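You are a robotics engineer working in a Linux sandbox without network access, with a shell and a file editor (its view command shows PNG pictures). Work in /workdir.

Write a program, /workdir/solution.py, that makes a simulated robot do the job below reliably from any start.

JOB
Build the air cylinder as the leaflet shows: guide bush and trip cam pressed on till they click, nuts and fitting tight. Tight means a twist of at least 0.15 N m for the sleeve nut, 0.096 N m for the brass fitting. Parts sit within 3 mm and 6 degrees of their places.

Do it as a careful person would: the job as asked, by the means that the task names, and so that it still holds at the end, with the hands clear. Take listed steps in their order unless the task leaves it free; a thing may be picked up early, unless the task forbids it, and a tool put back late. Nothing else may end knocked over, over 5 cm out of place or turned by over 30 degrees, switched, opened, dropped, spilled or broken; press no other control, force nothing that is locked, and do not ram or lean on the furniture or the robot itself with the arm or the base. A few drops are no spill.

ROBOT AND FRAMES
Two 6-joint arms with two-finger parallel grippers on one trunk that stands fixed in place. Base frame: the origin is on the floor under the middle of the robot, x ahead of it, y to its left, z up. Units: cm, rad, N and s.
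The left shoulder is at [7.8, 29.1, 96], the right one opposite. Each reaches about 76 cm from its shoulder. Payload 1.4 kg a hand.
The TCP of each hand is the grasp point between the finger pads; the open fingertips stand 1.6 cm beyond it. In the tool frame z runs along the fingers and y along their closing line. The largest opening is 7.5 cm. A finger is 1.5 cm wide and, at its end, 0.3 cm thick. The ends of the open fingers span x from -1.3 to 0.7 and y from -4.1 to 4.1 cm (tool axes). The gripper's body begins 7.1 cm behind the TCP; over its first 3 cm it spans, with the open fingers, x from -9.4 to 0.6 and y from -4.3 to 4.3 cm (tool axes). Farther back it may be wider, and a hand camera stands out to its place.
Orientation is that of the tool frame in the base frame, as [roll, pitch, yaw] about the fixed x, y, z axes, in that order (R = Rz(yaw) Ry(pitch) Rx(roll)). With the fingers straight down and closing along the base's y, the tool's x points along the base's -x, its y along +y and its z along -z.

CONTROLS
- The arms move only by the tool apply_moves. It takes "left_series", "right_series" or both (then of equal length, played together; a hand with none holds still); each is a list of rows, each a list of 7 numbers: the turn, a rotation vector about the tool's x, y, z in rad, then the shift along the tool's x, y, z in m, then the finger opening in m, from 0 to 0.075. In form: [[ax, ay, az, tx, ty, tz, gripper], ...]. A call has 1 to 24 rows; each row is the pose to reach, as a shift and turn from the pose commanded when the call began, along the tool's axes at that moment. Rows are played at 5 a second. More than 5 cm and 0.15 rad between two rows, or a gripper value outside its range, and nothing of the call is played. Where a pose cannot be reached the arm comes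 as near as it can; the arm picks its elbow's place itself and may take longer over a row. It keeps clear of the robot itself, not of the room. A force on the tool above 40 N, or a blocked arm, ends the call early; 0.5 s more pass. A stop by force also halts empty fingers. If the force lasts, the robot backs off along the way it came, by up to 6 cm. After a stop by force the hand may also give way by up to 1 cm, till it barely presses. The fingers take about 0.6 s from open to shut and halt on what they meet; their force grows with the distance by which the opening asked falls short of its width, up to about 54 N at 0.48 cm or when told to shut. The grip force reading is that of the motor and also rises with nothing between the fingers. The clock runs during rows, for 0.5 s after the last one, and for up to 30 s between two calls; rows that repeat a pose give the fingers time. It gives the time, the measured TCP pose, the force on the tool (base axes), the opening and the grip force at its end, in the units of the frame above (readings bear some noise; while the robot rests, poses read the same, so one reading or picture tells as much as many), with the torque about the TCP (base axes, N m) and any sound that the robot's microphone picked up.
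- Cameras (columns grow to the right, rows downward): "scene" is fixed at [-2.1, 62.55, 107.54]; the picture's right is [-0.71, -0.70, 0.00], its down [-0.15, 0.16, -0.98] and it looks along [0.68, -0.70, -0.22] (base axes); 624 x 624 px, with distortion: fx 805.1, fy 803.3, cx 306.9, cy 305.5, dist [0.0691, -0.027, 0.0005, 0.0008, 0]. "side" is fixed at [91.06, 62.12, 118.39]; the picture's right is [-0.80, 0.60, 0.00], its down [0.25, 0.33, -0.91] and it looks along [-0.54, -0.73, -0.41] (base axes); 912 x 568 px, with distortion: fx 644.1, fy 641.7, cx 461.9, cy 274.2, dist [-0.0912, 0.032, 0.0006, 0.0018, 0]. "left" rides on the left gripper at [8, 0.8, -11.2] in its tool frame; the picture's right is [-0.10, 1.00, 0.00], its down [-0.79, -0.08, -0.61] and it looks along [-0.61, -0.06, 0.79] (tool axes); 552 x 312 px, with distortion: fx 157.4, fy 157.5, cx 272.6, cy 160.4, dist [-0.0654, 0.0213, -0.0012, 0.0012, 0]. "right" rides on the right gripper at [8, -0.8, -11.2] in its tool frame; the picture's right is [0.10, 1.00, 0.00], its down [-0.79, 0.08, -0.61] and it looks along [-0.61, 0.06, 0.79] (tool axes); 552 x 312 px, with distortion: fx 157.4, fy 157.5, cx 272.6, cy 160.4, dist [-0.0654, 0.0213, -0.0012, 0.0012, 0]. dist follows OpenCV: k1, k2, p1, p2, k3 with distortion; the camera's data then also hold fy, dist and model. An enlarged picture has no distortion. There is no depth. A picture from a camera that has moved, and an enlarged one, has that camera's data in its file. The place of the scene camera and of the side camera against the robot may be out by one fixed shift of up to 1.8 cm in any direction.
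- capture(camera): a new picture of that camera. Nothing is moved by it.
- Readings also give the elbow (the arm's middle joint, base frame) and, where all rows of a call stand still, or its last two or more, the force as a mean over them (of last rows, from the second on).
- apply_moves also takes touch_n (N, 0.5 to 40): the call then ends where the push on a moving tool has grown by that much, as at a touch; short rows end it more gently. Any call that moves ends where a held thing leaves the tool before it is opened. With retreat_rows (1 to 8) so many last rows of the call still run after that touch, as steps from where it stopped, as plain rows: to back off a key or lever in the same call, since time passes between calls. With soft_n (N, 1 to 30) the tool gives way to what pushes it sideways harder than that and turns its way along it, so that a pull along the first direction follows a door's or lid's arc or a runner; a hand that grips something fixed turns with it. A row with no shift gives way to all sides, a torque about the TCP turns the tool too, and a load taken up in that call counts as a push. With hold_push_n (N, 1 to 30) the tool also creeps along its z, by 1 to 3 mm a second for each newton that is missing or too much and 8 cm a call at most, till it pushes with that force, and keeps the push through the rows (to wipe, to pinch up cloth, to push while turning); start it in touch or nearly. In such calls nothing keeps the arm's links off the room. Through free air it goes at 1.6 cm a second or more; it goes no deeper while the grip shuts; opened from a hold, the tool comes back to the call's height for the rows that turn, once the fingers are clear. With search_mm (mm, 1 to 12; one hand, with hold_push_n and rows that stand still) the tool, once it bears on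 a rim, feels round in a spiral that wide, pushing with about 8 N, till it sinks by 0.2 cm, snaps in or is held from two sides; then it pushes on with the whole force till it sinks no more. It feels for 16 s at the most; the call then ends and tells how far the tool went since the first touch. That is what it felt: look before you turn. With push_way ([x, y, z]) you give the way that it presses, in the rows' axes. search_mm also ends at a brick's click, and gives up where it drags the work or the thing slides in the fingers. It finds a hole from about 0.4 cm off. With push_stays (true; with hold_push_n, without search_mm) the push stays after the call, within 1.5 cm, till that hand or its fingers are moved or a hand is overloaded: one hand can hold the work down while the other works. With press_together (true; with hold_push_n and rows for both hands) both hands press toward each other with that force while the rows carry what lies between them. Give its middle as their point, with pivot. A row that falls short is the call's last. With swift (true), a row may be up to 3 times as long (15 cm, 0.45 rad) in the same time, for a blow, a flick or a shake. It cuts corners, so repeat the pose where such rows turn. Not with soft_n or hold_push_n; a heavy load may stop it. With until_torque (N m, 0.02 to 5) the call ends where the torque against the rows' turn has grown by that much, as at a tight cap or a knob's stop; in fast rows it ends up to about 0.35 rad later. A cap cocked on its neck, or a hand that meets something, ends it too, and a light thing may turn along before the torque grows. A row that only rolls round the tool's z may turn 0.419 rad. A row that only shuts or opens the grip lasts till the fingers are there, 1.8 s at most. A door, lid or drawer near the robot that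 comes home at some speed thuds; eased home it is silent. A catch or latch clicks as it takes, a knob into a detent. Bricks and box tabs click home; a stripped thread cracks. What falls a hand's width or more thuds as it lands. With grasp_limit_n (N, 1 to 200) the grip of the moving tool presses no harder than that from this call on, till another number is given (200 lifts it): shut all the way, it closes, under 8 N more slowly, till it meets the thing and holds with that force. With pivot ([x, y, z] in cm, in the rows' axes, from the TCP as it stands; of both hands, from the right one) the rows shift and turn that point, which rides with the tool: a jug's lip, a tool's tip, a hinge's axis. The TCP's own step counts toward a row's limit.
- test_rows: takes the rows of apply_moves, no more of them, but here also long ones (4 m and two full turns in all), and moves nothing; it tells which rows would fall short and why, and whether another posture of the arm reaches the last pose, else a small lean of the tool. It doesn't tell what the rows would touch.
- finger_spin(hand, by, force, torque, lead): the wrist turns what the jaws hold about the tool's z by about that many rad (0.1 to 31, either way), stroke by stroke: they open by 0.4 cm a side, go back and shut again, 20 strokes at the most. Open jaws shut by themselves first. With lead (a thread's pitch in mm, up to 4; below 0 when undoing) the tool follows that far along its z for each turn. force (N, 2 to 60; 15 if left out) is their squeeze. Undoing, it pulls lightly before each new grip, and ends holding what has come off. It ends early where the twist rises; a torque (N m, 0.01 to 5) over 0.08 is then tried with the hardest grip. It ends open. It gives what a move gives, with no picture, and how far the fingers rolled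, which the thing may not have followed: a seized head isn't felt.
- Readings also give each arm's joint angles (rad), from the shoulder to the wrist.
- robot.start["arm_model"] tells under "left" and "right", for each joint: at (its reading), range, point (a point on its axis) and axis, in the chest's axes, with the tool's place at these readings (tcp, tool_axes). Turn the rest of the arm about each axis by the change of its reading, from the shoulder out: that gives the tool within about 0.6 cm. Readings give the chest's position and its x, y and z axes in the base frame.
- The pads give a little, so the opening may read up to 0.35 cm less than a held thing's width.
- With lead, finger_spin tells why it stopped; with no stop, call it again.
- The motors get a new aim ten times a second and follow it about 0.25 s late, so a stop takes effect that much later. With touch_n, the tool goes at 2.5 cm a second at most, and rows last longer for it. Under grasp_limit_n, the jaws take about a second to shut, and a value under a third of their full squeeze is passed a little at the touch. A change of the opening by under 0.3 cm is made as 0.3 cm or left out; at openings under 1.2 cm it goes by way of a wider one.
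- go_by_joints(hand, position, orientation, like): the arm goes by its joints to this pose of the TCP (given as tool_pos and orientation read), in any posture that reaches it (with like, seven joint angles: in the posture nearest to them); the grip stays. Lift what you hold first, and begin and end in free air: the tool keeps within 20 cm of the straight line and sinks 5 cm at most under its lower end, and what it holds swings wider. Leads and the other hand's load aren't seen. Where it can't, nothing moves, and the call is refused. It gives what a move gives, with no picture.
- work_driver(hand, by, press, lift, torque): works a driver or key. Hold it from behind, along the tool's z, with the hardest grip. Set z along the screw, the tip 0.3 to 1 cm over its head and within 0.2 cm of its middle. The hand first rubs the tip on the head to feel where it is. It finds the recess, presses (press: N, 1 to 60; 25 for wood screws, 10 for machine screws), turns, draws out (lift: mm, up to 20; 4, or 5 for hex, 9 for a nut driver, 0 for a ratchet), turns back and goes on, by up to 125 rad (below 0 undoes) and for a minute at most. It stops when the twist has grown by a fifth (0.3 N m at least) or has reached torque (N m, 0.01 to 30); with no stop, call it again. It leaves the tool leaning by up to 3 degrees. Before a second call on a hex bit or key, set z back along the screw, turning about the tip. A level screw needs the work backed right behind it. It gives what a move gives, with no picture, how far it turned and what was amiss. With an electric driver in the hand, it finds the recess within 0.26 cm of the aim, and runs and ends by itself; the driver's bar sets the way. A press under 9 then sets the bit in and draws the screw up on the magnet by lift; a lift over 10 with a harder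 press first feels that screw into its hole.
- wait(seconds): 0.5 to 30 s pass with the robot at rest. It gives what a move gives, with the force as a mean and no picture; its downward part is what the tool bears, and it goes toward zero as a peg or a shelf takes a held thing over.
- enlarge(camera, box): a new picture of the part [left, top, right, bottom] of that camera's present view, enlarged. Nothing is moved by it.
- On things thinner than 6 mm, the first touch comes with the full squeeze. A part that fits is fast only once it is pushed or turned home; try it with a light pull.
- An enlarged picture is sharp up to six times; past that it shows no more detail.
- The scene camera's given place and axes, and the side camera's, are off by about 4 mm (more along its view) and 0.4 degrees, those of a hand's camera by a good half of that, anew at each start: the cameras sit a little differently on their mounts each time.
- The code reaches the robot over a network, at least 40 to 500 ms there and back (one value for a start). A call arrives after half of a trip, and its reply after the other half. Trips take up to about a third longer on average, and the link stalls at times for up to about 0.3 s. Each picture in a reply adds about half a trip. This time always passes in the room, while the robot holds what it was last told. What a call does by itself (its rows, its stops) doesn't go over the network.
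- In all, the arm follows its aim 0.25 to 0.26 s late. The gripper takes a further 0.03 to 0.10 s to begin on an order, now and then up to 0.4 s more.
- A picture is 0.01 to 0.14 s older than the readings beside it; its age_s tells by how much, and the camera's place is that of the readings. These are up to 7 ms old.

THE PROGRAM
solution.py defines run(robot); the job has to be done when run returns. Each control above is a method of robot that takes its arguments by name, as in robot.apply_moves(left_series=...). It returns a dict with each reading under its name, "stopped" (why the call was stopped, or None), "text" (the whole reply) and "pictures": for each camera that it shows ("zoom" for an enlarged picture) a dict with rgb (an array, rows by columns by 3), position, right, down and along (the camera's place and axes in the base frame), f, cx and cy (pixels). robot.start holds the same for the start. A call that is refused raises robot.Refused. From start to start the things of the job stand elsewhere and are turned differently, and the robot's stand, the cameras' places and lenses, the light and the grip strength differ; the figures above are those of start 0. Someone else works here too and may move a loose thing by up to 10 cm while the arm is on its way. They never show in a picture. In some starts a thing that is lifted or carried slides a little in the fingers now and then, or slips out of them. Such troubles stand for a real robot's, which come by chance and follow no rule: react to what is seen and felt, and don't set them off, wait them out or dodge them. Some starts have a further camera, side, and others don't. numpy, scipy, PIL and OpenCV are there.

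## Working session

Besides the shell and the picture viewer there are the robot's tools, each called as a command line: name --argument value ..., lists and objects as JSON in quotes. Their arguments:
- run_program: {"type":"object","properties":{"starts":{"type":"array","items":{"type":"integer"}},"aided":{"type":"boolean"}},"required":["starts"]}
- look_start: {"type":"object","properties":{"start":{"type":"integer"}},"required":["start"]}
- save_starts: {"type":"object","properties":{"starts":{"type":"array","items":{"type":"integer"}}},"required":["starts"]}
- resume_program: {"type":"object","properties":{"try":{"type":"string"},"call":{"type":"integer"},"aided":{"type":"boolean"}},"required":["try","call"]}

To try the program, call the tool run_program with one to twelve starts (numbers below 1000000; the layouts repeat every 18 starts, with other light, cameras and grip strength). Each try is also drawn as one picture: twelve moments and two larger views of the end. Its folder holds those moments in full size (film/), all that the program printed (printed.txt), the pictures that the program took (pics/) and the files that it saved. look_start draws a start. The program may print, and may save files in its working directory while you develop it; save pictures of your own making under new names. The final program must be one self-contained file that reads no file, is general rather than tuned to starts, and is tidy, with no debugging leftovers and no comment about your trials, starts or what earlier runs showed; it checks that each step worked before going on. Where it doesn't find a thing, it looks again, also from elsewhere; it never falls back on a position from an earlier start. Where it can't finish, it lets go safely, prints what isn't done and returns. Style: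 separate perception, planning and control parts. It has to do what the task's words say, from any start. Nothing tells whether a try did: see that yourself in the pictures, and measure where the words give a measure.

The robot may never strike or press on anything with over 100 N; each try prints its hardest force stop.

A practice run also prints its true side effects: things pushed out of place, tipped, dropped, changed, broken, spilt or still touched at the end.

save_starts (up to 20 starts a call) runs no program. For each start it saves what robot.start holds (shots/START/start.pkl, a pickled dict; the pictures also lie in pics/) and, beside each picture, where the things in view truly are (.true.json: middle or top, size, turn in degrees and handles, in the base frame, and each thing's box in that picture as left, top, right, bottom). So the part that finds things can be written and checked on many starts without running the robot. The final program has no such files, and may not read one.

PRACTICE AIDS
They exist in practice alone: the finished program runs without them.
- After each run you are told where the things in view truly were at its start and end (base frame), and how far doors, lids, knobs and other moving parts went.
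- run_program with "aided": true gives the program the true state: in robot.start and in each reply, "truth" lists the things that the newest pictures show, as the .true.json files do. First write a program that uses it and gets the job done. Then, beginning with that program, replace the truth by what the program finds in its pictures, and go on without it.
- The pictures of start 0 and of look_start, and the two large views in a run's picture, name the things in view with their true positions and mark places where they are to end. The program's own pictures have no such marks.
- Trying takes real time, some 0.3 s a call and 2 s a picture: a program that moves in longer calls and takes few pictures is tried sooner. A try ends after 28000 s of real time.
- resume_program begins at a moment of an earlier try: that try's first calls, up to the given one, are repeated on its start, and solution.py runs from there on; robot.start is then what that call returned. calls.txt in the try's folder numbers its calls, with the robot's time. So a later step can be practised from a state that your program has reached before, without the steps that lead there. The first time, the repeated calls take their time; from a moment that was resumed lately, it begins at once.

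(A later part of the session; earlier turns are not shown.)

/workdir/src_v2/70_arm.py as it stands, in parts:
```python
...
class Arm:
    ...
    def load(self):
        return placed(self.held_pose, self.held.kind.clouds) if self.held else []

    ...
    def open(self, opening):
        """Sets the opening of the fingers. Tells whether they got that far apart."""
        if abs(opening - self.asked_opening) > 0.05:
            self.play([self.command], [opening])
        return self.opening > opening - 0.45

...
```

```bash
cd /workdir && cat src/30_vision.py src/87_fastening.py
```

```text
# =============================================================================================
# Perception: cameras, and the fit of a model's edges to pictures
# =============================================================================================

def camera_pose(picture):
    """The pose in the base frame that the robot gives for a picture's camera."""
    u, _, vt = np.linalg.svd(np.array([picture["right"], picture["down"], picture["along"]], float).T)
    return frame(picture["position"], u @ vt)


class View:
    """A picture, the pose of its camera, and the robot's bodies that may stand in its way."""

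    def __init__(self, camera, picture, pose, blockers=()):
        self.camera, self.pose, self.blockers = camera, pose, list(blockers)
        self.rgb = np.ascontiguousarray(picture["rgb"][..., :3])
        self.focal = np.array([picture["f"], picture.get("fy", picture["f"])], float)
        self.centre = np.array([picture["cx"], picture["cy"]], float) - 0.5
        self.distortion = np.array(picture.get("dist", np.zeros(5)), float)
        self.size = np.array(self.rgb.shape[1::-1])
        self.tone = 16 * np.sqrt(self.rgb.astype(np.float32) + 4)

    @property
    def eye(self):
        return self.pose[:3, 3]

    def project(self, points):
        """Pixels of points; what is behind the camera or far to its side lands outside the picture."""
        local = (np.asarray(points, float) - self.eye) @ self.pose[:3, :3]
        depth = np.maximum(local[..., 2], 1e-3)
        x, y = local[..., 0] / depth, local[..., 1] / depth
        if self.distortion.any():
            k1, k2, p1, p2, k3 = self.distortion
            r2 = np.minimum(x * x + y * y, 1.6 * np.sum((self.size / 2 / self.focal) ** 2))
            radial = 1 + r2 * (k1 + r2 * (k2 + r2 * k3))
            x, y = np.clip(x, -9, 9), np.clip(y, -9, 9)
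            x, y = (x * radial + 2 * p1 * x * y + p2 * (r2 + 2 * x * x),
                    y * radial + 2 * p2 * x * y + p1 * (r2 + 2 * y * y))
        pixels = np.stack([x, y], -1) * self.focal + self.centre
        return np.where(local[..., 2:] > 0.5, np.clip(pixels, -9e3, 9e3), -9e3)

    def rays(self, pixels):
        """Directions in which pixels look."""
        flat = (np.asarray(pixels, float).reshape(-1, 1, 2) - self.centre) / self.focal
        if self.distortion.any():
            flat = cv2.undistortPoints(flat, np.eye(3), self.distortion)
        return unit(np.c_[flat[:, 0], np.ones(len(flat))] @ self.pose[:3, :3].T)

    def shows(self, pixels, border=0):
        return ((pixels >= border) & (pixels <= self.size - 1 - border)).all(-1)

    def scale_at(self, point):
        """Pixels per cm at a point."""
        return self.focal[0] / max(3.0, (point - self.eye) @ self.pose[:3, 2])


def sample(image, pixels):
    """Bilinear samples of an image at a 2-D array of pixels."""
    pixels = np.asarray(pixels, np.float32)
    return cv2.remap(image, pixels[..., 0], pixels[..., 1], cv2.INTER_LINEAR, borderMode=cv2.BORDER_REPLICATE)


def visible_edges(view, shape, pose, occluders, spacing):
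    """Points and tangents of those edges of a body that the view shows."""
    eye = transform(inverse(pose), view.eye)
    local, tangents = shape.edge_points(eye, spacing)
    points = transform(pose, local)
    keep = np.flatnonzero(view.shows(view.project(points), 3))
    keep = keep[~hidden_by([(shape, pose), *occluders], points[keep], view.eye)]
    keep = keep[~hidden_by(view.blockers, points[keep], view.eye, -0.06)]
    return points[keep], tangents[keep] @ pose[:3, :3].T


class Marks:
    """What a picture shows across the expected edges of a model.

    For each model point: the offsets (pixels along the edge's normal) and strengths of the
    clearest steps or white lines near it, and how its own offset changes as the point moves.
    """

    CANDIDATES, STEP = 4, 0.5

    def __init__(self, view, points, tangents, reach, line_width=None, weight=1.0):
        pixels = view.project(points)
        along = unit(view.project(points + 0.01 * tangents) - pixels)
        across = along[:, ::-1] * [-1, 1]
        slopes = [((view.project(points + 0.01 * axis) - pixels) * across).sum(1) / 0.01 for axis in np.eye(3)]
        self.points, self.slopes, self.reach, self.weight = points, np.stack(slopes, 1), reach, weight
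        blur = 0.8 if line_width is None else float(np.clip(0.35 * line_width, 0.8, 3.0))
        offsets = np.arange(-reach - 3 * blur, reach + 3 * blur + 0.01, self.STEP)
        grid = pixels[:, None] + across[:, None] * offsets[None, :, None]
        profiles = sum(sample(view.tone, grid + slide * along[:, None]) for slide in (-1.3, 0, 1.3)) / 3
        if line_width is None:
            slope = gaussian_filter1d(profiles, blur / self.STEP, axis=1, order=1) / self.STEP
            response = np.sqrt((slope ** 2).mean(2))
        else:
            bend = gaussian_filter1d(profiles[..., 0], blur / self.STEP, axis=1, order=2)
            response = -bend * (blur / self.STEP) ** 2
        left, middle, right = response[:, :-2], response[:, 1:-1], response[:, 2:]
        peaks = np.where((middle > left) & (middle >= right) & (np.abs(offsets[1:-1]) <= reach)
                         & view.shows(grid[:, 1:-1], 2), np.maximum(middle, 0), 0)
        places = offsets[1:-1] + self.STEP * 0.5 * (left - right) / np.minimum(left - 2 * middle + right, -1e-6)
        best = np.argsort(-peaks, axis=1)[:, :self.CANDIDATES]
        heights = np.take_along_axis(peaks, best, 1)
        self.offsets = np.clip(np.take_along_axis(places, best, 1), -2 * reach, 2 * reach)
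        self.strengths = heights ** 2 / (heights ** 2 + 3.0 ** 2 + (0.3 * heights[:, :1]) ** 2)

    def jacobian(self, about):
        """Change of the offsets as the points shift and turn about a place."""
        return np.c_[self.slopes, np.cross(self.points - about, self.slopes)]


class Fit:
    """A fitted pose, its covariance, and how many of the expected edge points were found."""

    def __init__(self, pose, covariance, expected, found):
        self.pose, self.covariance, self.expected, self.found = pose, covariance, expected, found
        self.share = found / max(expected, 1)

    def spread_at(self, point):
        """Standard deviation of a point that rides with the pose, in its worst direction."""
        lever = np.c_[np.eye(3), -cross_matrix(point - self.pose[:3, 3])]
        return float(np.sqrt(np.linalg.eigvalsh(lever @ self.covariance @ lever.T)[-1]))


def stiffness(shift, turn, axes=None):
    """Information matrix of a pose known to within these spreads along and about the given axes."""
    axes = np.kron(np.eye(2), np.eye(3) if axes is None else axes)
    return axes @ np.diag(1 / np.r_[np.ones(3) * shift, np.ones(3) * turn] ** 2) @ axes.T


def narrowing(first, last):
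    """Tolerances that close in from first to last."""
    count = max(2, int(np.log(max(first, last) / last) / np.log(1.7)) + 2)
    return tuple(np.geomspace(max(first, last), last, count))


def align(pose, find_marks, tolerances, prior_information, prior=None, sign=1):
    """Moves a pose until the model's edges lie on those of the pictures.

    find_marks(pose, tolerance) gives the Marks for a pose. With sign -1 the pose is that of the
    camera and the model stands still.
    """
    prior = pose if prior is None else prior
    information, expected, found = prior_information, 0, 0.0
    for tolerance in tolerances:
        marks = find_marks(pose, tolerance)
        if not marks:
            break
        jacobian = sign * np.vstack([m.jacobian(pose[:3, 3]) for m in marks])
        offsets, strengths = np.vstack([m.offsets for m in marks]), np.vstack([m.strengths for m in marks])
        reach = np.concatenate([np.full(len(m.points), m.reach) for m in marks])
        trust = np.concatenate([np.full(len(m.points), m.weight) for m in marks])
        pull = prior_information @ difference(prior, pose)
        motion = np.zeros(6)
        for share in (0.6, 0.6, 0.45, 0.45, 0.33, 0.33, 0.25, 0.25):
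            width = np.maximum(share * reach, 0.7)
            match = strengths * np.exp(-0.5 * ((offsets - (jacobian @ motion)[:, None]) / width[:, None]) ** 2)
            total = match.sum(1)
            target = (match * offsets).sum(1) / (total + 1e-9)
            weight = trust * total / (total + 0.25) / (1.0 + width ** 2)
            information = prior_information + jacobian.T @ (jacobian * weight[:, None])
            motion = np.linalg.solve(information, pull + jacobian.T @ (weight * target))
        pose = moved(pose, motion)
        expected, found = float(trust.sum()), float(trust @ match.max(1))
    return Fit(pose, np.linalg.inv(information), expected, found)


def body_marks(view, shape, pose, occluders, tolerance, weight=1.0, line_width=None, pixel_spacing=4):
    """Marks of one body in one view, as a list; tolerance is how far off it may be, in cm."""
    scale = view.scale_at(pose[:3, 3])
    points, tangents = visible_edges(view, shape, pose, occluders, np.clip(pixel_spacing / scale, 0.06, 0.6))
    if len(points) < 4:
        return []
    scale = view.scale_at(np.median(points, 0))
    return [Marks(view, points, tangents, float(np.clip(tolerance * scale, 1.6, 24)),
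                  line_width and line_width * scale, weight)]


def fit_camera(views, pose, prior_information, tolerances, landmarks=(), carried=(), occluders=()):
    """Finds the pose of the camera that took the views.

    landmarks are further bodies of known pose, occluders only hide things, and carried bodies
    (posed in the camera's frame) ride with the camera.
    """
    standing = list(views[0].blockers)

    def set_pose(candidate):
        for view in views:
            view.pose, view.blockers = candidate, standing + [(shape, candidate @ place) for shape, place in carried]

    def find_marks(candidate, tolerance):
        set_pose(candidate)
        fixed, marks = [(FIXTURE, np.eye(4)), *landmarks], []
        for view in views:
            marks += body_marks(view, PATTERN, np.eye(4), [*fixed, *occluders], tolerance, 1.0, PRINT_WIDTH)
            if tolerance > 0.25:
                marks += body_marks(view, MAT, np.eye(4), [*fixed, *occluders], tolerance, 0.5)
            for body in fixed:
                marks += body_marks(view, *body, [b for b in [*fixed, *occluders] if b is not body], tolerance, 0.5)
        return marks

    fit = align(pose, find_marks, tolerances, prior_information, sign=-1)
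    for view in views:
        view.blockers = standing
    return fit


def fit_mount(pictures, openings, mount):
    """Finds the pose of a hand's camera in the tool frame from its pictures of the fingers."""
    def find_marks(candidate, tolerance):
        return [marks for picture, opening in zip(pictures, openings) for finger in finger_bodies(np.eye(4), opening)
                for marks in body_marks(View("hand", picture, candidate), *finger, [], tolerance)]

    fits = [align(moved(mount, np.r_[mount[:3, :3] @ shift, 0, 0, 0]), find_marks, (0.5, 0.35, 0.2, 0.1, 0.05, 0.05),
                  stiffness((0.2, 0.2, 0.35), 0.004, mount[:3, :3]), mount, -1)
            for shift in ((0, 0, 0), (0.3, 0, 0), (-0.3, 0, 0), (0, 0.3, 0), (0, -0.3, 0))]
    return max(fits, key=lambda fit: fit.share)


def mat_likeness(view):
    """A blurred picture of how green each pixel is, from 0 to 1."""
    red, green, blue = np.log(cv2.GaussianBlur(view.rgb.astype(np.float32), (0, 0), 1.0) + 8).transpose(2, 0, 1)
    greenness = np.minimum((green - red) / 0.25, (green - blue) / 0.06)
    return cv2.GaussianBlur(np.clip(greenness - 0.3, 0, 1).astype(np.float32), (0, 0), 1.5)


def find_kit(views):
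    """Roughly where the kit frame's origin is, from views posed in the base frame."""
    xs, ys = np.meshgrid(np.arange(0.0, 100), np.arange(-60.0, 60), indexing="ij")
    around_x, around_y = np.meshgrid(np.arange(-25, 26), np.arange(-33, 34), indexing="ij")
    on_mat = (around_x >= MAT_X[0]) & (around_x <= MAT_X[1]) & (around_y >= MAT_Y[0]) & (around_y <= MAT_Y[1])
    votes = np.where(on_mat, 1, -1.5).astype(np.float32)
    likenesses, best = [mat_likeness(view) for view in views], (-np.inf, None)
    for z in np.arange(62.0, 88):
        pixels = [view.project(np.stack([xs, ys, np.full(xs.shape, z)], -1)) for view in views]
        seen = np.array([sample(likeness, at) * view.shows(at) for view, likeness, at in zip(views, likenesses, pixels)])
        scores = cv2.filter2D(seen.sum(0) ** 1.5, -1, votes, borderType=cv2.BORDER_CONSTANT)
        at = np.unravel_index(scores.argmax(), scores.shape)
        if scores[at] > best[0]:
            best = scores[at], np.array([xs[at], ys[at], z])
    return best[1]


def aim_at_mat(view, span):
    """Turns the view's camera by up to span about each axis so that the mat's outline is matched."""
    xs, ys = np.meshgrid(np.arange(MAT_X[0] - 3.2, MAT_X[1] + 4, 1.6), np.arange(MAT_Y[0] - 3.2, MAT_Y[1] + 4, 1.6))
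    points = np.c_[xs.ravel(), ys.ravel(), np.zeros(xs.size)] + [0.5, 0.5, 0]
    on_mat = MAT.hulls[0].distance(points - [0, 0, 0.4]) < 0
    on_plate = (np.abs(points[:, 0]) < 4.7) & (np.abs(points[:, 1]) < 9.1)
    votes = np.where(on_mat & ~on_plate, 1.0, -1.5)
    points[on_plate, 2] = 1.4
    likeness, best = mat_likeness(view), view.pose
    for step, count in ((span / 5, 5), (span / 15, 2)):
        steps = np.arange(-count, count + 1) * step
        poses, scores = [best @ frame(axes=rotation(turn)) for turn in itertools.product(steps, repeat=3)], []
        for view.pose in poses:
            pixels = view.project(points)
            scores.append((sample(likeness, pixels[None])[0] * view.shows(pixels)) @ votes)
        best = poses[int(np.argmax(scores))]
    return best


# =============================================================================================
# Control: pressing and screwing
# =============================================================================================

HARDEST = 200


class Wrench:
    """A hand that screws a part on, stroke by stroke.

    height is how far the part should still be above its place, and turned how far the fingers have
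    taken it round.
    """

    def __init__(self, stroke, part):
        self.stroke, self.part, self.arm = stroke, part, stroke.hold.arm
        shift = part.pose[:3, 3] - part.place.pose[:3, 3]
        self.centre = part.place.pose[:3, 3] + np.clip(shift, -0.1, 0.1) * [1, 1, 0]
        self.seated_tool = shifted(stroke.hold.tool, self.centre - stroke.hold.station.pose[:3, 3])
        self.height = float(np.clip(shift[2], 0, part.place.travel))
        self.loose, self.angle, self.turned = self.height > part.place.travel - 0.15, 0.0, 0.0

    def tool(self, angle, push=0.0):
        return turned(shifted(self.seated_tool, Z_AXIS * (self.height - push)), rotation(Z_AXIS * angle), self.centre)

    def arc(self, end, step, push=0.0):
        angles = np.linspace(self.angle, end, int(abs(end - self.angle) / step) + 2)
        return [self.tool(angle, push) for angle in angles[1:-1]] + [self.tool(end)]

    def measure_angle(self):
        middle = (self.stroke.start + self.stroke.end) / 2
        self.angle = middle + difference(self.arm.pose, self.tool(middle))[5]

    def regrip(self, angle):
        """Opens the fingers, swings to an angle and grips."""
        way = [self.arm.command, *self.arm.commands_through(self.arc(angle, 0.25), 3.0, 0.3)]
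        squeeze = self.part.kind.squeeze if self.loose and not self.turned else HARDEST
        gripped = self.arm.shut(squeeze, self.stroke.hold.width, way + way[-1:] * 2, self.stroke.opening, swift=True)
        self.measure_angle()
        if not gripped:
            raise Setback(f"the fingers did not close on the {self.part.kind.name}")

    def turn(self, start, torque, most=np.inf):
        """Makes one stroke from an angle, of at most so much. Gives its length and whether the torque ended it."""
        self.regrip(start)
        start, push = self.angle, 0.25 if self.loose and self.turned < 4 else 0.12
        self.arm.glide(*self.arc(max(self.stroke.end, start - most), 0.135, push), turn_step=0.149, until_torque=torque)
        self.measure_angle()
        length, stop = max(0.0, start - self.angle), self.arm.stop
        self.turned, self.height = self.turned + length, max(0.0, self.height - length * PITCH / (2 * np.pi))
        note("turn", "%.2f total %.1f height %.2f" % (length, self.turned, self.height), "limit %.2f" % torque, bool(stop), "off", difference(self.arm.pose, self.tool(self.angle))[:3], "F", self.arm.reading("wrist_force"), "T", self.arm.reading("torque"), trace_truth(self.part.kind, self.part.pose, self.arm))
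        if stop and "torque" not in stop and "out of reach" not in stop:
            raise Setback(f"a stroke on the {self.part.kind.name} was stopped")
        return length, "torque" in stop

    def let_go(self):
        self.arm.open(self.stroke.opening)
        self.arm.glide(*self.arc(0.0, 0.135), turn_step=0.149)


class Fastener:
    """Presses and screws home the parts that rest in their places."""

    STRADDLE, SHORT, GUARD_TORQUE, EARLY = 1.5, 0.08, 0.12, 0.45

    def __init__(self, rig, scene, handler, inspector):
        self.rig, self.scene, self.handler, self.inspector = rig, scene, handler, inspector

    def see_in_place(self, hold, part):
        """Finds a part from over a hold. One that isn't fast yet, and has left its place, is loose again."""
        place = part.place
        poses = [part.pose] + [pose for pose in (place.rest, place.pose) if abs(pose[2, 3] - part.pose[2, 3]) > 0.3]
        if part.fast:
            self.inspector.look(hold.arm, part, poses)
            return
        part.place = None
        self.handler.see_under(hold, part, poses)
        if place.misfit(part.pose) > 2:
            raise Setback(f"the {part.kind.name} has left its place")
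        part.place = place

    def press(self, part):
        """Presses a part down, harder and harder, till it clicks."""
        hold, clicks = pressing_hold(part.place, self.rig.arms, self.scene.bodies(part)), self.rig.clicks
        if not hold:
            raise Setback(f"no hand can press the {part.kind.name}")
        with self.handler.visit(hold) as arm:
            self.see_in_place(hold, part)
            tool = shifted(hold.tool, (part.pose - hold.station.pose)[:3, 3])
            top = part.pose[:3, 3] + Z_AXIS * part.kind.height / 2
            self.handler.reach(hold, tool, (0.07, 0.07, 0.15))
            arm.open(self.STRADDLE if part.kind is BUSH else 0.3)
            arm.glide(shifted(tool, -Z_AXIS * 0.35), step=0.2)
            arm.bear_down(top, (14, 18, 22, 26, 30))
            arm.glide(tool)
            if self.rig.clicks == clicks:
                raise Setback(f"the {part.kind.name} does not click")
        part.pose, part.fast = part.place.pose, True
        self.see_in_place(hold, part)

    @contextlib.contextmanager
    def wrench_on(self, part):
        """Puts a hand round a threaded part; afterwards takes it off and sees the part."""
        height = np.clip(part.pose[2, 3] - part.place.pose[2, 3], 0.15, part.place.travel)
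        stroke = best_stroke(part.place, height, self.rig.arms, self.scene.bodies(part))
        if not stroke:
            raise Setback(f"no hand can turn the {part.kind.name}")
        note("STROKE", describe(stroke.hold), "%.2f %.2f" % (stroke.start, stroke.end))
        with self.handler.visit(stroke.hold):
            self.see_in_place(stroke.hold, part)
            wrench = Wrench(stroke, part)
            self.handler.reach(stroke.hold, wrench.tool(0.0), (0.1, 0.1, 0.15))
            try:
                yield wrench
            finally:
                wrench.let_go()
                part.pose = shifted(part.place.pose, Z_AXIS * wrench.height)
        self.see_in_place(stroke.hold, part)

    @staticmethod
    def check_height(part, most):
        if part.pose[2, 3] - part.place.pose[2, 3] > most:
            raise Setback(f"the {part.kind.name} has not gone down")
        part.fast = True

    def run_down(self, part):
        """Screws a nut on till it is about to bear, since one that bears alone would tip the cap."""
        with self.wrench_on(part) as wrench:
            early_stops = 0
            while wrench.height > self.SHORT + 0.005 and early_stops < 3:
                length, stopped = wrench.turn(wrench.stroke.start, self.GUARD_TORQUE * (1 + early_stops / 2),
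                                              (wrench.height - self.SHORT) * 2 * np.pi / PITCH)
                if stopped and wrench.height < 0.2:
                    break
                early_stops = early_stops + 1 if length < self.EARLY else 0
        self.check_height(part, 0.25)

    def tighten(self, part):
        """Screws a part on till the twist stops two strokes running. Gives how far it went.

        Where no stop comes though the part must be down, the fingers slip first, and less twist is asked.
        """
        with self.wrench_on(part) as wrench:
            stroke, stops, slipped = wrench.stroke, 0, 0
            enough = (wrench.height / PITCH + 1) * 2 * np.pi
            for _ in range(int(enough / (stroke.start - stroke.end)) + 12):
                start = max(stroke.end + 0.8, (stroke.start + stroke.end) / 2) if stops else stroke.start
                torque = part.place.twist * (2.2, 1.6, 1.15)[min(slipped // 2, 2)]
                length, stopped = wrench.turn(min(start, stroke.start), torque)
                slipped += wrench.turned > enough and not stopped
                stops = stops + 1 if stopped and length < self.EARLY else int(stopped)
                if stops == 2:
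                    break
            else:
                raise Setback(f"the {part.kind.name} does not get tight")
        self.check_height(part, 0.17)
        return wrench.turned
```

```bash
cd /workdir && cat dev/note.py dev/e12.py dev/e14.py dev/reeval.py; cat /tmp/f1.py | head -60
```

```text
import time as _time, pickle, os
_T0 = _time.time()
np.set_printoptions(precision=3, suppress=True, linewidth=220)
_LOG = open("log.txt", "w")
_CALLS = open("trace.txt", "w")
_REPLIES = open("replies.pkl", "wb")
_N = [0, 0, 0.0]
_NAMES = {'buffer ring': RING, 'cylinder barrel': BARREL, 'rodded piston': PISTON, 'return spring': SPRING, 'front cap': CAP,
          'guide bush': BUSH, 'nylon washer': WASHER, 'sleeve nut': NUT, 'trip cam': CAM, 'brass fitting': FITTING}
_TRUTH = {}
os.makedirs("fits", exist_ok=True)


def note(*words):
    print("%4.0f %4.0f #%d" % (_time.time() - _T0, _N[2], _N[0]), *words, file=_LOG, flush=True)


def trace_call(rig, control, arguments, reply):
    _N[0] += 1
    _N[2] = reply.get("time_s", _N[2])
    if reply.get("truth"):
        _TRUTH["now"] = reply["truth"]
    if "origin" not in _TRUTH and rig.robot.start.get("truth"):
        _TRUTH["origin"] = np.mean([t['centre'] for t in rig.robot.start["truth"] if 'washer' in t['name']], 0) + [12.5, 0, -1.1]
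    pickle.dump((_N[0], control, arguments, {k: v for k, v in reply.items() if k not in ("pictures", "text")},
                 {arm.side: arm.command for arm in rig.arms}), _REPLIES)
    _REPLIES.flush()
    if control in ("capture", "enlarge"):
        return
    known = ("stopped", "text", "time_s", "pictures", "truth", "chest")
    extra = {k: v for k, v in reply.items() if not k.startswith(("left_", "right_") + known) and 'joints allow' not in k and k != 'stops so far'}
    side = "left" if "left_series" in arguments or arguments.get("hand") == "left" else "right"
    rows = arguments.get(side + "_series", [])
    print(_N[0], _N[2], control, side, len(rows), np.array(rows[-1:]).ravel() * [1, 1, 1, 100, 100, 100, 100] if rows else "",
          {k: v for k, v in arguments.items() if "series" not in k}, "pos", reply.get(side + "_tool_pos"), "F", reply.get(side + "_wrist_force"),
          "T", reply.get(side + "_torque"), "w", reply.get(side + "_grip_width"), reply.get(side + "_gripper_force"), reply["stopped"], extra, file=_CALLS, flush=True)
    if reply["stopped"] or extra:
        note("   reply:", reply["stopped"], extra)


def trace_truth(kind, pose, arm=None):
    if "origin" not in _TRUTH or "now" not in _TRUTH:
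        return ""
    things = [t for t in _TRUTH["now"] if _NAMES.get(t["name"]) is kind]
    if not things:
        return "truth: none"
    t = min(things, key=lambda t: norm(t["centre"] - _TRUTH["origin"] - pose[:3, 3]))
    extra = {k: v for k, v in t.items() if k not in ("name", "centre", "size", "yaw", "tilt", "foot_top_z", "box")}
    if arm:
        return "| true %s yaw %s tilt %s %s" % ((t["centre"] - _TRUTH["origin"]).round(2), t.get("yaw"), t.get("tilt"), extra or "")
    return "| at %s tilt %.1f | true %s tilt %s" % (pose[:3, 3].round(2), np.degrees(np.arccos(np.clip(pose[2, 2], -1, 1))), (t["centre"] - _TRUTH["origin"]).round(2), t.get("tilt"))


def trace_way(carriage, way):
    carriage.log = way


def trace_found(finder, found):
    return [(round(float(m), 2), p[:3, 3].round(1).tolist(), p[:3, 2].round(1).tolist()) for p, m in found]


def trace_survey(surveyor, views):
    if _N[0] > 70:
        with open("survey_%d.pkl" % _N[0], "wb") as f:
            pickle.dump(dict(views=[view_dict(v) for v in views], room=[p for _, p in surveyor.scene.room],
                             parts=[(p.kind.name, p.pose, p.place is not None) for p in surveyor.scene.parts],
                             truth=_TRUTH.get("now"), origin=_TRUTH.get("origin")), f)


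def trace_step(job, index):
    save_state(job, str(index))


def trace_fit(kind, fit, views):
    tiles_ = []
    for V in views[:4]:
        X, out = fit.pose[:3, 3], 260
        u, k = V.project(X), out / (2 * max(8, (kind.radius + 1.0) * V.scale_at(X)))
        im = cv2.warpAffine(V.rgb, np.array([[k, 0, out / 2 - k * u[0]], [0, k, out / 2 - k * u[1]]]), (out, out), flags=cv2.INTER_CUBIC)
        for q in (V.project(visible_edges(V, kind.shape, fit.pose, [], kind.radius / 12)[0]) - u) * k + out / 2:
            if abs(q).max() < 2e3:
                cv2.circle(im, (int(q[0] * 16), int(q[1] * 16)), 8, (255, 0, 255), -1, cv2.LINE_AA, 4)
        tiles_.append(im)
    if tiles_:
        im = np.hstack(tiles_)
        cv2.putText(im, "%d %.2f" % (_N[0], fit.share / kind.clarity), (3, 14), 0, 0.5, (255, 255, 0), 1)
        cv2.imwrite("fits/%04d.jpg" % _N[0], im[..., ::-1])


def describe(h):
    g = inverse(h.station.pose) @ h.tool
    lean = np.degrees(np.arctan2(g[:3, 2] @ cross(g[:3, 1], Z_AXIS), -g[2, 2]))
    return '[%s t%d l%d r%.0f c%.1f at %s]' % (h.arm.side[0], np.degrees(np.arccos(-h.tool[2, 2])), round(lean), h.rise, h.cost, h.station.pose[:3, 3].round(1))


def view_dict(v):
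    return dict(camera=v.camera, rgb=v.rgb, pose=v.pose, f=v.focal[0], fy=v.focal[1], cx=v.centre[0] + .5, cy=v.centre[1] + .5,
                dist=v.distortion, blockers=[([h.corners for h in s.hulls], p) for s, p in v.blockers])


_SHARED = dict(enumerate([*_NAMES.values(), *[k.shape for k in _NAMES.values()], FIXTURE, SHIRTS, TRUNK, TRAY, LEAFLET, MAT, TABLE, PALM,
                          *FINGERS.values(), *PLACES]))


def save_state(job, name):
    class P(pickle.Pickler):
        def persistent_id(self, obj):
            if obj is job.rig.robot:
                return "robot"
            if isinstance(obj, type) and globals().get(obj.__name__) is obj:
                return "class " + obj.__name__
            return next((str(i) for i, o in _SHARED.items() if o is obj), None)
    job.rig.readings.pop("pictures", None)
    with open("state_%s_%d.pkl" % (name, _N[0]), "wb") as f:
        P(f).dump((job, _TRUTH, _N))
    note("STATE", name)


def load_state(robot, path):
    class U(pickle.Unpickler):
        def persistent_load(self, key):
            return robot if key == "robot" else globals()[key[6:]] if key.startswith("class ") else _SHARED[int(key)]
    job, truth, n = U(open(path, "rb")).load()
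    _TRUTH.update(truth)
    _N[:] = n
    job.rig.readings = dict(robot.start)
    for arm in job.rig.arms:
        arm.command, arm.asked_opening, arm.trim = arm.read_pose, min(arm.opening, FULL_OPENING), np.zeros(6)
    return job


_plain_trace_call, _plain_note, _SETBACKS = trace_call, note, [0]


def note(*words):
    _plain_note(*words)
    _SETBACKS[0] += words[0] == "SETBACK"


def trace_call(*a):
    _plain_trace_call(*a)
    if _time.time() - _T0 > 8000 or _SETBACKS[0] > 11:
        raise RuntimeError("dev stop")


def run(robot):
    job = load_state(robot, "/workdir/runs/020_start6/state_6_242.pkl")
    _N[0] = 272
    part = next(p for p in job.scene.parts if p.kind is BUSH)
    part.place = PLACES[5]
    part.pose = shifted(part.place.rest, (0.03, -0.05, 0))
    note(describe(pressing_hold(part.place, job.rig.arms, job.scene.bodies(part))))
    job.fastener.press(part)
"""Re-localises the hands with readings taken from the pictures; stores corrected cases. reeval.py RUN..."""
exec(open('/workdir/dev/lib.py').read())
def one(run):
    C=load_cases(run+'_*'); job=load_job(glob.glob(f'/workdir/runs/{run}/state_1_*.pkl')[0])[0]; A={a.side:a for a in job.rig.arms}
    job0=load_job(glob.glob(f'/workdir/runs/{run}/state_0_*.pkl')[0])[0]; nominal={a.side:a.mount for a in job0.rig.arms}
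    out=[]; tool={}; log=[]
    for c in C:
        if c['who']=='hand':
            arm=A[c['side']]; k=arm.kinematics; vs=case_views(c)
            reads=[camera_pose(json.load(open(v.file)))@inverse(nominal[c['side']]) for v in vs]; angles=arm.chain.angles(reads[-1]); wander=norm((reads[-1]-reads[0])[:3,3])
            pose=k.pose(angles); cam=pose@arm.mount; lever=np.eye(6); lever[:3,3:]=-cross_matrix(cam[:3,3]-pose[:3,3]); cov=lever@k.uncertainty(angles)@lever.T
            f=fit_camera(vs[1:] if wander>0.05 and len(vs)>1 else vs,cam,np.linalg.inv(cov),narrowing(0.3,0.07),**c['bodies'])
            if f.share>0.42 and f.found>40:
                back=np.linalg.inv(lever); k.learn(angles,f.pose@inverse(arm.mount),back@f.covariance@back.T)
            tool[c['side']]=k.pose(angles); stale=arm.chain.pose(angles)@inverse(arm.chain.pose(c['angles']))
            log.append((c['n'],c['share'],f.share,norm((c['fit']-c['pose'])[:3,3]),norm((f.pose-cam)[:3,3]),wander))
        elif c['side'] in tool:
            T=tool[c['side']]; D=T@inverse(c['tool'])
            for v in c['views']:
                if v.camera==c['side']:
                    v.pose=T@c['mount']
                v.blockers=[(s,D@p if (s in FINGERS.values() or s is PALM) and norm((p-c['tool'])[:3,3])<5 else p) for s,p in v.blockers]
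            if c['who']=='held': c['pose']=D@c['pose']; c['axes']=T[:3,:3]
            c['tool']=T; out.append(c)
    L=np.array(log); print(run,len(L),'share old/new p3',np.percentile(L[:,1:3],3,axis=0).round(2),'shift old',np.percentile(L[:,3],[50,90,97]).round(2),'new',np.percentile(L[:,4],[50,90,97,100]).round(2),'low',[(int(l[0]),round(l[2],2)) for l in L if l[2]<0.42],flush=True)
    names=list(KINDS.values()); shared=dict(enumerate([*names, *[k.shape for k in names], FIXTURE, SHIRTS, TRUNK, TRAY, LEAFLET, MAT, TABLE, PALM,*FINGERS.values(), *PLACES]))
    class Pk(pickle.Pickler):
        def persistent_id(s,obj):
            if isinstance(obj,type) and globals().get(obj.__name__) is obj: return 'class '+obj.__name__
            return next((str(i) for i,o in shared.items() if o is obj),None) if isinstance(obj,(Shape,Kind)) else None
    with open(f'/workdir/cases/fresh_{run}.pkl','wb') as f: Pk(f).dump(out)
import multiprocessing as mp
with mp.Pool(2) as p: p.map(one,sys.argv[1:],1)
exec(open('/workdir/dev/lib.py').read())
def exposure(kind,pose,views):
    out=[]
    for v in views_of(views,pose[:3,3],kind.radius,[]):
        pass
    return out
C=[c for c in load_cases('fresh_*') if c['who']=='held' and np.max(c['shift'])<0.5]
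def one(c):
    vs=case_views(c); kind=c['kind']; t=truth_of(c); A=c['axes']
    f,m=refit(kind,c['pose'],vs,c['occluders'],c['shift'],c['turn'],A)
    g,mg=refit(kind,c['pose'],vs,c['occluders'],(0.1,0.03,0.1),(0.01,0.03,0.01),A)
    V=views_for(kind,vs,c['pose'][:3,3],c['occluders']); ex=[]
    for v in V:
        a=len(visible_edges(v,kind.shape,f.pose,[],0.1)[0]); w=copy.copy(v); w.blockers=[]; w.size=np.array([9000,9000]); ex.append(a/max(1,len(visible_edges(w,kind.shape,f.pose,[],0.1)[0])))
    tl=lambda p:np.degrees(np.arccos(min(1,abs(p[2,2]))))
    return '%s %4d %-8s s%.2f prior %s | m %.2f err %s t%2.0f | tight m %.2f err %s t%2.0f | true t%s ex %s'%(c['run'][9:],c['n'],kind.name[-8:],np.max(c['shift']),(c['pose'][:3,3]-t[0]).round(2),m,(f.pose[:3,3]-t[0]).round(2),tl(f.pose),mg,(g.pose[:3,3]-t[0]).round(2),tl(g.pose),min(t[1],180-t[1]),np.round(ex,1))
import multiprocessing as mp
with mp.Pool(2) as p: print('\n'.join(x.replace('  ',' ').replace('[ ','[') for x in p.map(one,[c for c in C if c['kind'] in(WASHER,BUSH,SPRING)])))
```

```bash
cd /workdir && sed -n '/^class Hull/,$p' src/10_geometry.py; cat src/27_hand.py | head -40; grep -n "errors" dev/*.py | head; cat dev/lib.py | head -80
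```

```text
class Hull:
    """A convex solid."""

    def __init__(self, corners):
        hull = ConvexHull(corners)
        self.corners = hull.points[hull.vertices]
        self.triangles = hull.points[hull.simplices]
        planes = hull.equations[np.unique(hull.equations.round(4) + 0.0, axis=0, return_index=True)[1]]
        self.normals, self.offsets = planes[:, :3], planes[:, 3]
        self.centre = (self.corners.min(0) + self.corners.max(0)) / 2
        self.radius = float(np.linalg.norm(self.corners - self.centre, axis=1).max())

    def distance(self, points):
        """Signed distance of points: exact over the faces, a little short round the edges."""
        return (points @ self.normals.T + self.offsets).max(-1)

    def hides(self, points, eye, slack):
        """Which points the solid, shrunk by slack, hides from the eye."""
        at_eye = self.normals @ eye + self.offsets + slack
        nearness = -(self.normals / np.where(np.abs(at_eye) < 1e-9, 1e-9, at_eye)[:, None]) @ (points - eye).T
        return nearness[at_eye > 0].min(0, initial=np.inf) > nearness[at_eye <= 0].max(0, initial=1.0)


class Shape:
    """A rigid body made of convex solids, with the edges that a camera sees on it."""

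    def __init__(self):
        self.hulls, self.rims, self.walls, self.lines = [], [], [], []
        self.balls = np.zeros((0, 4))

    def add_hull(self, corners):
        hull = Hull(np.array(corners, float))
        self.hulls.append(hull)
        self.balls = np.vstack([self.balls, [*hull.centre, hull.radius]])
        return self

    def add_box(self, xs, ys, zs, edges=True, bevel=0.0):
        """A box; bevel cuts its top edges."""
        def square(z, inset):
            (x0, x1), (y0, y1) = (xs[0] + inset, xs[1] - inset), (ys[0] + inset, ys[1] - inset)
            return [(x0, y0, z), (x1, y0, z), (x1, y1, z), (x0, y1, z)]
        levels = [square(zs[0], 0), square(zs[1] - bevel, 0)] + ([square(zs[1], bevel)] if bevel else [])
        self.add_hull(sum(levels, []))
        if edges:
            self.lines += [(level[i], level[i - 1]) for level in levels for i in range(4)]
            self.lines += list(zip(levels[0], levels[1]))
        return self

    def add_round(self, profile, at=(0, 0), edges=True, sides=16):
        """A convex solid of revolution about z, from (radius, height) pairs going upward."""
        self.add_hull(np.vstack([circle_points(r, sides) + [*at, z] for r, z in profile]))
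        if edges:
            self.add_rims(profile, at)
            self.walls += [(*at, *low, *high) for low, high in zip(profile, profile[1:])
                           if high[1] - low[1] > 0.25]
        return self

    def add_limb(self, start, end, radius):
        """A rod with blunt ends."""
        ball = radius * unit([way for way in itertools.product((-1, 0, 1), repeat=3) if np.count_nonzero(way) % 2])
        return self.add_hull(np.vstack([start + 1.1 * ball, end + 1.1 * ball]))

    def add_rims(self, rims, at=(0, 0)):
        self.rims += [(*at, r, z) for r, z in rims]
        return self

    def edge_points(self, eye, spacing):
        """Points and tangents along the edges and along the outline seen from the eye."""
        points, tangents = [np.zeros((0, 3))], [np.zeros((0, 3))]
        for x, y, r, z in self.rims:
            ring = circle_points(1.0, max(12, int(2 * np.pi * r / spacing)))
            points.append(ring * r + [x, y, z])
            tangents.append(ring[:, [1, 0, 2]] * [-1, 1, 0])
        lines = list(self.lines)
        for x, y, r0, z0, r1, z1 in self.walls:
            way = eye - [x, y, z0]
            cosine = (r0 + (r1 - r0) / (z1 - z0) * way[2]) / (np.hypot(way[0], way[1]) + 1e-9)
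            if abs(cosine) < 1:
                for side in (-1, 1):
                    out = heading(np.arctan2(way[1], way[0]) + side * np.arccos(cosine))
                    lines.append((out * r0 + [x, y, z0], out * r1 + [x, y, z1]))
        for a, b in lines:
            a, way = np.asarray(a, float), np.subtract(b, a, dtype=float)
            count = max(2, int(norm(way) / spacing))
            points.append(a + way * ((np.arange(count) + 0.5) / count)[:, None])
            tangents.append(np.tile(unit(way), (count, 1)))
        return np.vstack(points), np.vstack(tangents)

    def skin(self, spacing):
        """Points spread over the surface, with those that stand out farthest among them."""
        points = []
        for a, b, c in np.vstack([hull.triangles for hull in self.hulls]):
            count = int(2 * max(norm(b - a), norm(c - a)) / spacing) + 1
            u, v = np.triu_indices(count + 1)
            points.append(a + np.outer(u, b - a) / count + np.outer(count - v, c - a) / count)
        points = np.vstack(points)
        points = points[np.argsort(-np.linalg.norm(points - points.mean(0), axis=1))]
        return points[np.unique(np.floor(points / spacing + 0.31), axis=0, return_index=True)[1]]

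    def distance(self, points):
        return np.min([hull.distance(points) for hull in self.hulls], 0)

    def hulls_between(self, eye, centre, radius):
        """The solids that may stand between the eye and a ball."""
        ways, line = self.balls[:, :3] - eye, centre - eye
        gaps = ways - np.clip(ways @ line / (line @ line + 1e-9), 0, 1)[:, None] * line
        return [self.hulls[i] for i in np.flatnonzero((gaps * gaps).sum(1) < (self.balls[:, 3] + radius) ** 2)]


def hidden_by(bodies, points, eye, slack=0.012):
    """Which points any of the bodies, given as (shape, pose) and shrunk by slack, hides from the eye."""
    hidden = np.zeros(len(points), bool)
    if not len(points):
        return hidden
    low, high = points.min(0), points.max(0)
    centre, radius = (low + high) / 2, norm(high - low) / 2 + abs(slack)
    for shape, pose in bodies:
        axes, origin = pose[:3, :3], pose[:3, 3]
        own_eye = (eye - origin) @ axes
        hulls = shape.hulls_between(own_eye, (centre - origin) @ axes, radius)
        if hulls:
            own = (points - origin) @ axes
            rays = unit(own - own_eye)
            for hull in hulls:
                way = hull.centre - own_eye
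                near = np.flatnonzero((way @ way - (rays @ way) ** 2 < (hull.radius + abs(slack)) ** 2) & ~hidden)
                if len(near):
                    hidden[near] = hull.hides(own[near], own_eye, slack)
    return hidden


# The hand in its tool frame. A finger's section is (z, back x, front x, inner y, outer y), with y
# counted outward from the pad.
FINGER_SECTIONS = [(1.6, -0.6, 0.49, 0.0, 0.29), (0.0, -2.03, 0.5, 0.01, 0.57), (-1.12, -3.04, 0.5, 0.09, 0.77),
                   (-2.3, -4.09, 0.5, 0.15, 1.26), (-3.7, -5.9, 0.55, 0.22, 2.0), (-4.9, -9.3, 0.6, 0.28, 2.65),
                   (-6.7, -9.3, 0.6, 0.3, 2.7)]
FINGERTIP, FULL_OPENING = 1.6, 7.5


def finger_shape(side):
    """A finger, with the edges that make its outline for the hand's own camera."""
    finger = Shape()
    levels = [[(back, side * inner, z), (front, side * outer, z), (front, side * inner, z), (back, side * outer, z)]
              for z, back, front, inner, outer in FINGER_SECTIONS]
    for low, high in zip(levels, levels[1:]):
        finger.add_hull(low + high)
    finger.lines = [(low[i], high[i]) for low, high in zip(levels[:3], levels[1:]) for i in (0, 1)]
    finger.lines += [(levels[0][2], levels[0][0]), (levels[0][2], levels[0][1])]
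    return finger


def palm_shape():
    palm = Shape().add_box((-9.4, 0.6), (-4.3, 4.3), (-8.4, -6.2), edges=False)
    palm.add_box((-9.3, -7.0), (-1.5, 1.5), (-10.8, -8.4), edges=False)
    return palm.add_round([(2.9, -19.2), (2.9, -8.4)], (-4.4, 0), edges=False, sides=10)


def camera_arm_shape(offset):
    """The hand's camera on its stalk, offset along the closing line."""
    stalk = Shape().add_box((-1.5, 7.5), sorted((-0.5 * offset, 1.7 * offset)), (-12.9, -11.7), edges=False)
    return stalk.add_hull([(x, offset + y, z) for y in (-1.3, 1.3)
                           for x, z in ((8.1, -13.8), (10.3, -12.2), (9.1, -10.4), (7.0, -11.9))])


FINGERS, PALM = {side: finger_shape(side) for side in (-1, 1)}, palm_shape()


def finger_bodies(pose, opening):
    return [(finger, pose @ frame((0, side * opening / 2, 0))) for side, finger in FINGERS.items()]
dev/e6.py:21:        go(arm,park(arm)); note(arm.kinematics.errors)
dev/e6.py:24:    pickle.dump(dict(origin=origin,views=[view_dict(v) for v in views],errors=[a.kinematics.errors for a in rig.arms],truth=robot.start.get('truth')),open('survey.pkl','wb'))
import sys, glob, pickle, json, time, os
from PIL import Image
for _f in sorted(glob.glob('/workdir/src/*.py')): exec(compile(open(_f).read(),_f,'exec'))
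np.set_printoptions(precision=3,suppress=True,linewidth=200)
def dots(view,X,im=None,scale=1,col=(255,0,255),r=10):
    if im is None: im=cv2.resize(view.rgb,None,fx=scale,fy=scale,interpolation=cv2.INTER_CUBIC)
    for u in (view.project(X)+0.5)*scale-0.5:
        if abs(u).max()<5e3: cv2.circle(im,(int(round(u[0]*16)),int(round(u[1]*16))),r,col,-1,cv2.LINE_AA,4)
    return im
def show(view,bodies,scale=1,im=None,col=(255,0,255),px=5,occ=()):
    for b in bodies:
        X,_=visible_edges(view,*b,[o for o in list(bodies)+list(occ) if o is not b],np.clip(px/scale/view.scale_at(b[1][:3,3]),0.04,0.8)); im=dots(view,X,im,scale,col)
    return im
def sheet(ims,cols,path='/tmp/a.png',width=None):
    h=max(i.shape[0] for i in ims); w=max(i.shape[1] for i in ims); rows=-(-len(ims)//cols); W=np.zeros((rows*h,cols*w,3),np.uint8)
    for k,i in enumerate(ims): W[k//cols*h:k//cols*h+i.shape[0],k%cols*w:k%cols*w+i.shape[1]]=i
    if width: W=cv2.resize(W,None,fx=width/W.shape[1],fy=width/W.shape[1],interpolation=cv2.INTER_AREA)
    Image.fromarray(W).save(path)
def label(im,t): cv2.putText(im,str(t),(5,18),0,0.6,(255,255,0),2); return im
def shot(s):
    st=pickle.load(open(f'/workdir/shots/{s}/start.pkl','rb')); T={}
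    for c in st['pictures']:
        for t in json.load(open(f'/workdir/shots/{s}/pics/000_{c}.true.json'))['things']: T[(t['name'],tuple(t['centre']))]=t
    tr=list(T.values()); o=np.mean([t['centre'] for t in tr if 'washer' in t['name']],0)+[12.5,0,-1.1]
    return st,tr,o
KINDS={'buffer ring':RING,'cylinder barrel':BARREL,'rodded piston':PISTON,'return spring':SPRING,'front cap':CAP,'guide bush':BUSH,'nylon washer':WASHER,'sleeve nut':NUT,'trip cam':CAM,'brass fitting':FITTING}
def rpose(r,h): return frame(r[h+'_tool_pos'],Rotation.from_euler('xyz',r[h+'_orientation']).as_matrix())
def crop(V,X,rad,out=200,bodies=()):
    u=V.project(X); s=max(8,rad*V.scale_at(X)); k=out/(2*s)
    im=cv2.warpAffine(V.rgb,np.array([[k,0,out/2-k*u[0]],[0,k,out/2-k*u[1]]]),(out,out),flags=cv2.INTER_CUBIC)
    for b in bodies:
        P,_=visible_edges(V,*b,[],rad/25)
        for q in (V.project(P)-u)*k+out/2:
            if abs(q).max()<2e3: cv2.circle(im,(int(q[0]*16),int(q[1]*16)),8,(255,0,255),-1,cv2.LINE_AA,4)
    return im
def note(*a): print(*a)
def trace_fit(*a): pass
def dict_view(d):
    bl=[]
    for hs,p in d['blockers']:
        s=Shape()
        for h in hs: s.add_hull(h)
        bl.append((s,p))
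    return View(d['camera'],d,d['pose'],bl)
def survey(s):
    d=pickle.load(open(glob.glob(f'/workdir/runs/0[01]?_start{s}/survey.pkl')[-1] if s not in(19,31) else f'/workdir/runs/009_start{s}/survey.pkl','rb'))
    return d,[dict_view(v) for v in d['views']]
def trace_way(c,w): c.log=w
def trace_found(f,found):
    f.log=[(round(float(m),2),p[:3,3].round(1).tolist(),p[:3,2].round(1).tolist()) for p,m in found]; return f.log
def run_pictures(run):
    """call number -> (name, lazy picture)"""
    d=f'/workdir/runs/{run}'; fs=sorted((f for f in glob.glob(d+'/pics/*.json') if not os.path.basename(f).startswith('000')),key=lambda f:int(os.path.basename(f).split('_')[0]))
    ns=[int(l.split()[0]) for l in open(d+'/calls.txt') if l.split()[-1] in('capture','enlarge')]
    assert abs(len(fs)-len(ns))<2,(len(fs),len(ns)); return dict(zip(ns,fs))
def load_picture(f):
    p=json.load(open(f)); p['rgb']=np.array(Image.open(f[:-5]+'.png').convert('RGB')); return p
def load_job(path,robot=None):
    names={'buffer ring': RING, 'cylinder barrel': BARREL, 'rodded piston': PISTON, 'return spring': SPRING, 'front cap': CAP,'guide bush': BUSH, 'nylon washer': WASHER, 'sleeve nut': NUT, 'trip cam': CAM, 'brass fitting': FITTING}
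    shared=dict(enumerate([*names.values(), *[k.shape for k in names.values()], FIXTURE, SHIRTS, TRUNK, TRAY, LEAFLET, MAT, TABLE, PALM,*FINGERS.values(), *PLACES]))
    class U(pickle.Unpickler):
        def persistent_load(self,key): return robot if key=='robot' else globals()[key[6:]] if key.startswith('class ') else shared[int(key)]
    return U(open(path,'rb')).load()
def load_cases(pattern):
    names=list(KINDS.values()); shared=dict(enumerate([*names, *[k.shape for k in names], FIXTURE, SHIRTS, TRUNK, TRAY, LEAFLET, MAT, TABLE, PALM,*FINGERS.values(), *PLACES]))
    class U(pickle.Unpickler):
        def persistent_load(self,key): return globals()[key[6:]] if key.startswith('class ') else shared[int(key)]
    C=[c for f in sorted(glob.glob(f'/workdir/cases/{pattern}.pkl')) for c in U(open(f,'rb')).load()]
    return sorted(C,key=lambda c:(c['run'],c['n']))
def case_views(c):
    vs=[copy.copy(v) for v in c['views']]
    for v in vs: v.rgb=np.array(Image.open(v.file[:-5]+'.png').convert('RGB')); v.tone=16*np.sqrt(v.rgb.astype(np.float32)+4)
    return vs
def truth_of(c,pose=None):
    pose=c['pose'] if pose is None else pose
    return min(c['truth'],key=lambda t:norm(t[0]-pose[:3,3])) if c['truth'] else (np.full(3,np.nan),0,0)
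```

```bash
cd /workdir && cat dev/ed.py; sed -n '1,75p' src/55_paths.py; grep -h " travel " runs/023_start{2,4}/log.txt | sed 's/.* q \[//; s/\].*//' | python3 -c "
import sys,numpy as np
q=np.array([l.split() for l in sys.stdin],float); print(np.percentile(q,[10,50,90],axis=0).round(2))"; python3 - <<'E'
import pickle
f=open('/workdir/runs/023_start2/replies.pkl','rb')
n=0
while n<3:
    r=pickle.load(f)
    if r[1] in('capture','enlarge'): print(r[1],list(r[3])); n+=1
E
```

```text
def sub(p,a,b,n=1):
    p='/workdir/'+p; s=open(p).read(); assert a in s,(p,a); open(p,'w').write(s.replace(a,b) if n==0 else s.replace(a,b,n))
def between(p,a,b,new):
    p='/workdir/'+p; s=open(p).read(); i=s.index(a); j=s.index(b,i+1) if b else len(s); open(p,'w').write(s[:i]+new+s[j:])


# =============================================================================================
# Planning: clearance and paths
# =============================================================================================

class Obstacles:
    """Bodies, given as (shape, pose), that a moving arm has to keep clear of."""

    def __init__(self, bodies):
        self.planes, boxes = [], []
        for shape, pose in bodies:
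            for hull in shape.hulls:
                normals, corners = hull.normals @ pose[:3, :3].T, transform(pose, hull.corners)
                self.planes.append(np.c_[normals, hull.offsets - normals @ pose[:3, 3]].astype(np.float32))
                boxes.append((corners.min(0), corners.max(0)))
        self.low, self.high = np.array(boxes).transpose(1, 0, 2)

    def clearance(self, clouds, enough=2.0, hopeless=0.0):
        """The least gap to clouds of balls, each given as (4 x n centres, radius), up to enough."""
        for centres, radius in clouds:
            gaps = np.maximum(self.low - centres[:3].max(1), centres[:3].min(1) - self.high).max(1) - radius
            for index in np.argsort(gaps):
                if gaps[index] >= enough or enough < hopeless:
                    break
                enough = min(enough, float((self.planes[index] @ centres).max(0).min()) - radius)
        return enough


class ArmBody:
    """The room that one arm takes up."""

    FINGER_CLOUDS = {side: [(cloud([p for p in finger.skin(0.3) if p[2] > -2.4]), 0.0),
                            (cloud([p for p in finger.skin(0.75) if p[2] < -2.2]), 0.2)]
                     for side, finger in FINGERS.items()}
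    PALM_CLOUD = (cloud([p for p in PALM.skin(0.75) if p[2] > -10.9]), 0.2)
    MOTOR_CLOUD = (cloud([(-4.4, 0, z) for z in (-11, -13, -15, -17)]), 3.1)

    def __init__(self, kinematics, camera_offset):
        self.kinematics, self.camera_arm = kinematics, camera_arm_shape(camera_offset)
        self.palm_clouds = [self.PALM_CLOUD, (cloud(self.camera_arm.skin(0.75)), 0.35), self.MOTOR_CLOUD]

    @classmethod
    def finger_clouds(cls, pose, opening):
        fingers = [placed(pose @ frame((0, side * opening / 2, 0)), clouds)
                   for side, clouds in cls.FINGER_CLOUDS.items()]
        return list(itertools.chain(*zip(*fingers)))

    def hand_clouds(self, pose, opening):
        return self.finger_clouds(pose, opening) + placed(pose, self.palm_clouds)

    @staticmethod
    def limbs(points, axes):
        """Start, end and radius of the upper arm, the forearm, the neck and the wrist's motor."""
        return [(points[1], points[2], 4.2), (points[2], points[3], 3.6), (points[3], points[4] - 4 * axes[4], 3.6),
                (points[4] - 3 * axes[4], points[4] - 6.2 * axes[4], 3.6)]

    def clouds(self, angles, opening, load=(), pose=None):
        """The moving part of the arm; load holds clouds in the tool frame."""
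        points, axes, rough_pose = self.kinematics.links(angles)
        pose = rough_pose if pose is None else pose
        limbs = np.vstack([np.linspace(start, end, int(norm(end - start) / 3) + 2)
                           for start, end, _ in self.limbs(points, axes)[1:]])
        return [*self.hand_clouds(pose, opening), *placed(pose, load), (cloud(limbs), 3.8)]

    def hand_bodies(self, pose, opening):
        return [*finger_bodies(pose, opening), (PALM, pose), (self.camera_arm, pose)]

    def limb_bodies(self, angles):
        shape = Shape()
        for limb in self.limbs(*self.kinematics.links(angles)[:2]):
            shape.add_limb(*limb)
        return [(shape, np.eye(4))]


[[-0.51 -0.4   0.92  0.42 -0.47 -1.05]
 [ 0.11  0.52  1.15  1.13 -0.01 -0.  ]
 [ 0.68  0.9   1.8   1.22  0.47  0.97]]
enlarge ['stopped', '4.29 times; it has an f, cx and cy of its own', 'truth']
enlarge ['stopped', '5.71 times; it has an f, cx and cy of its own', 'truth']
enlarge ['stopped', '5.95 times; it has an f, cx and cy of its own', 'truth']
```

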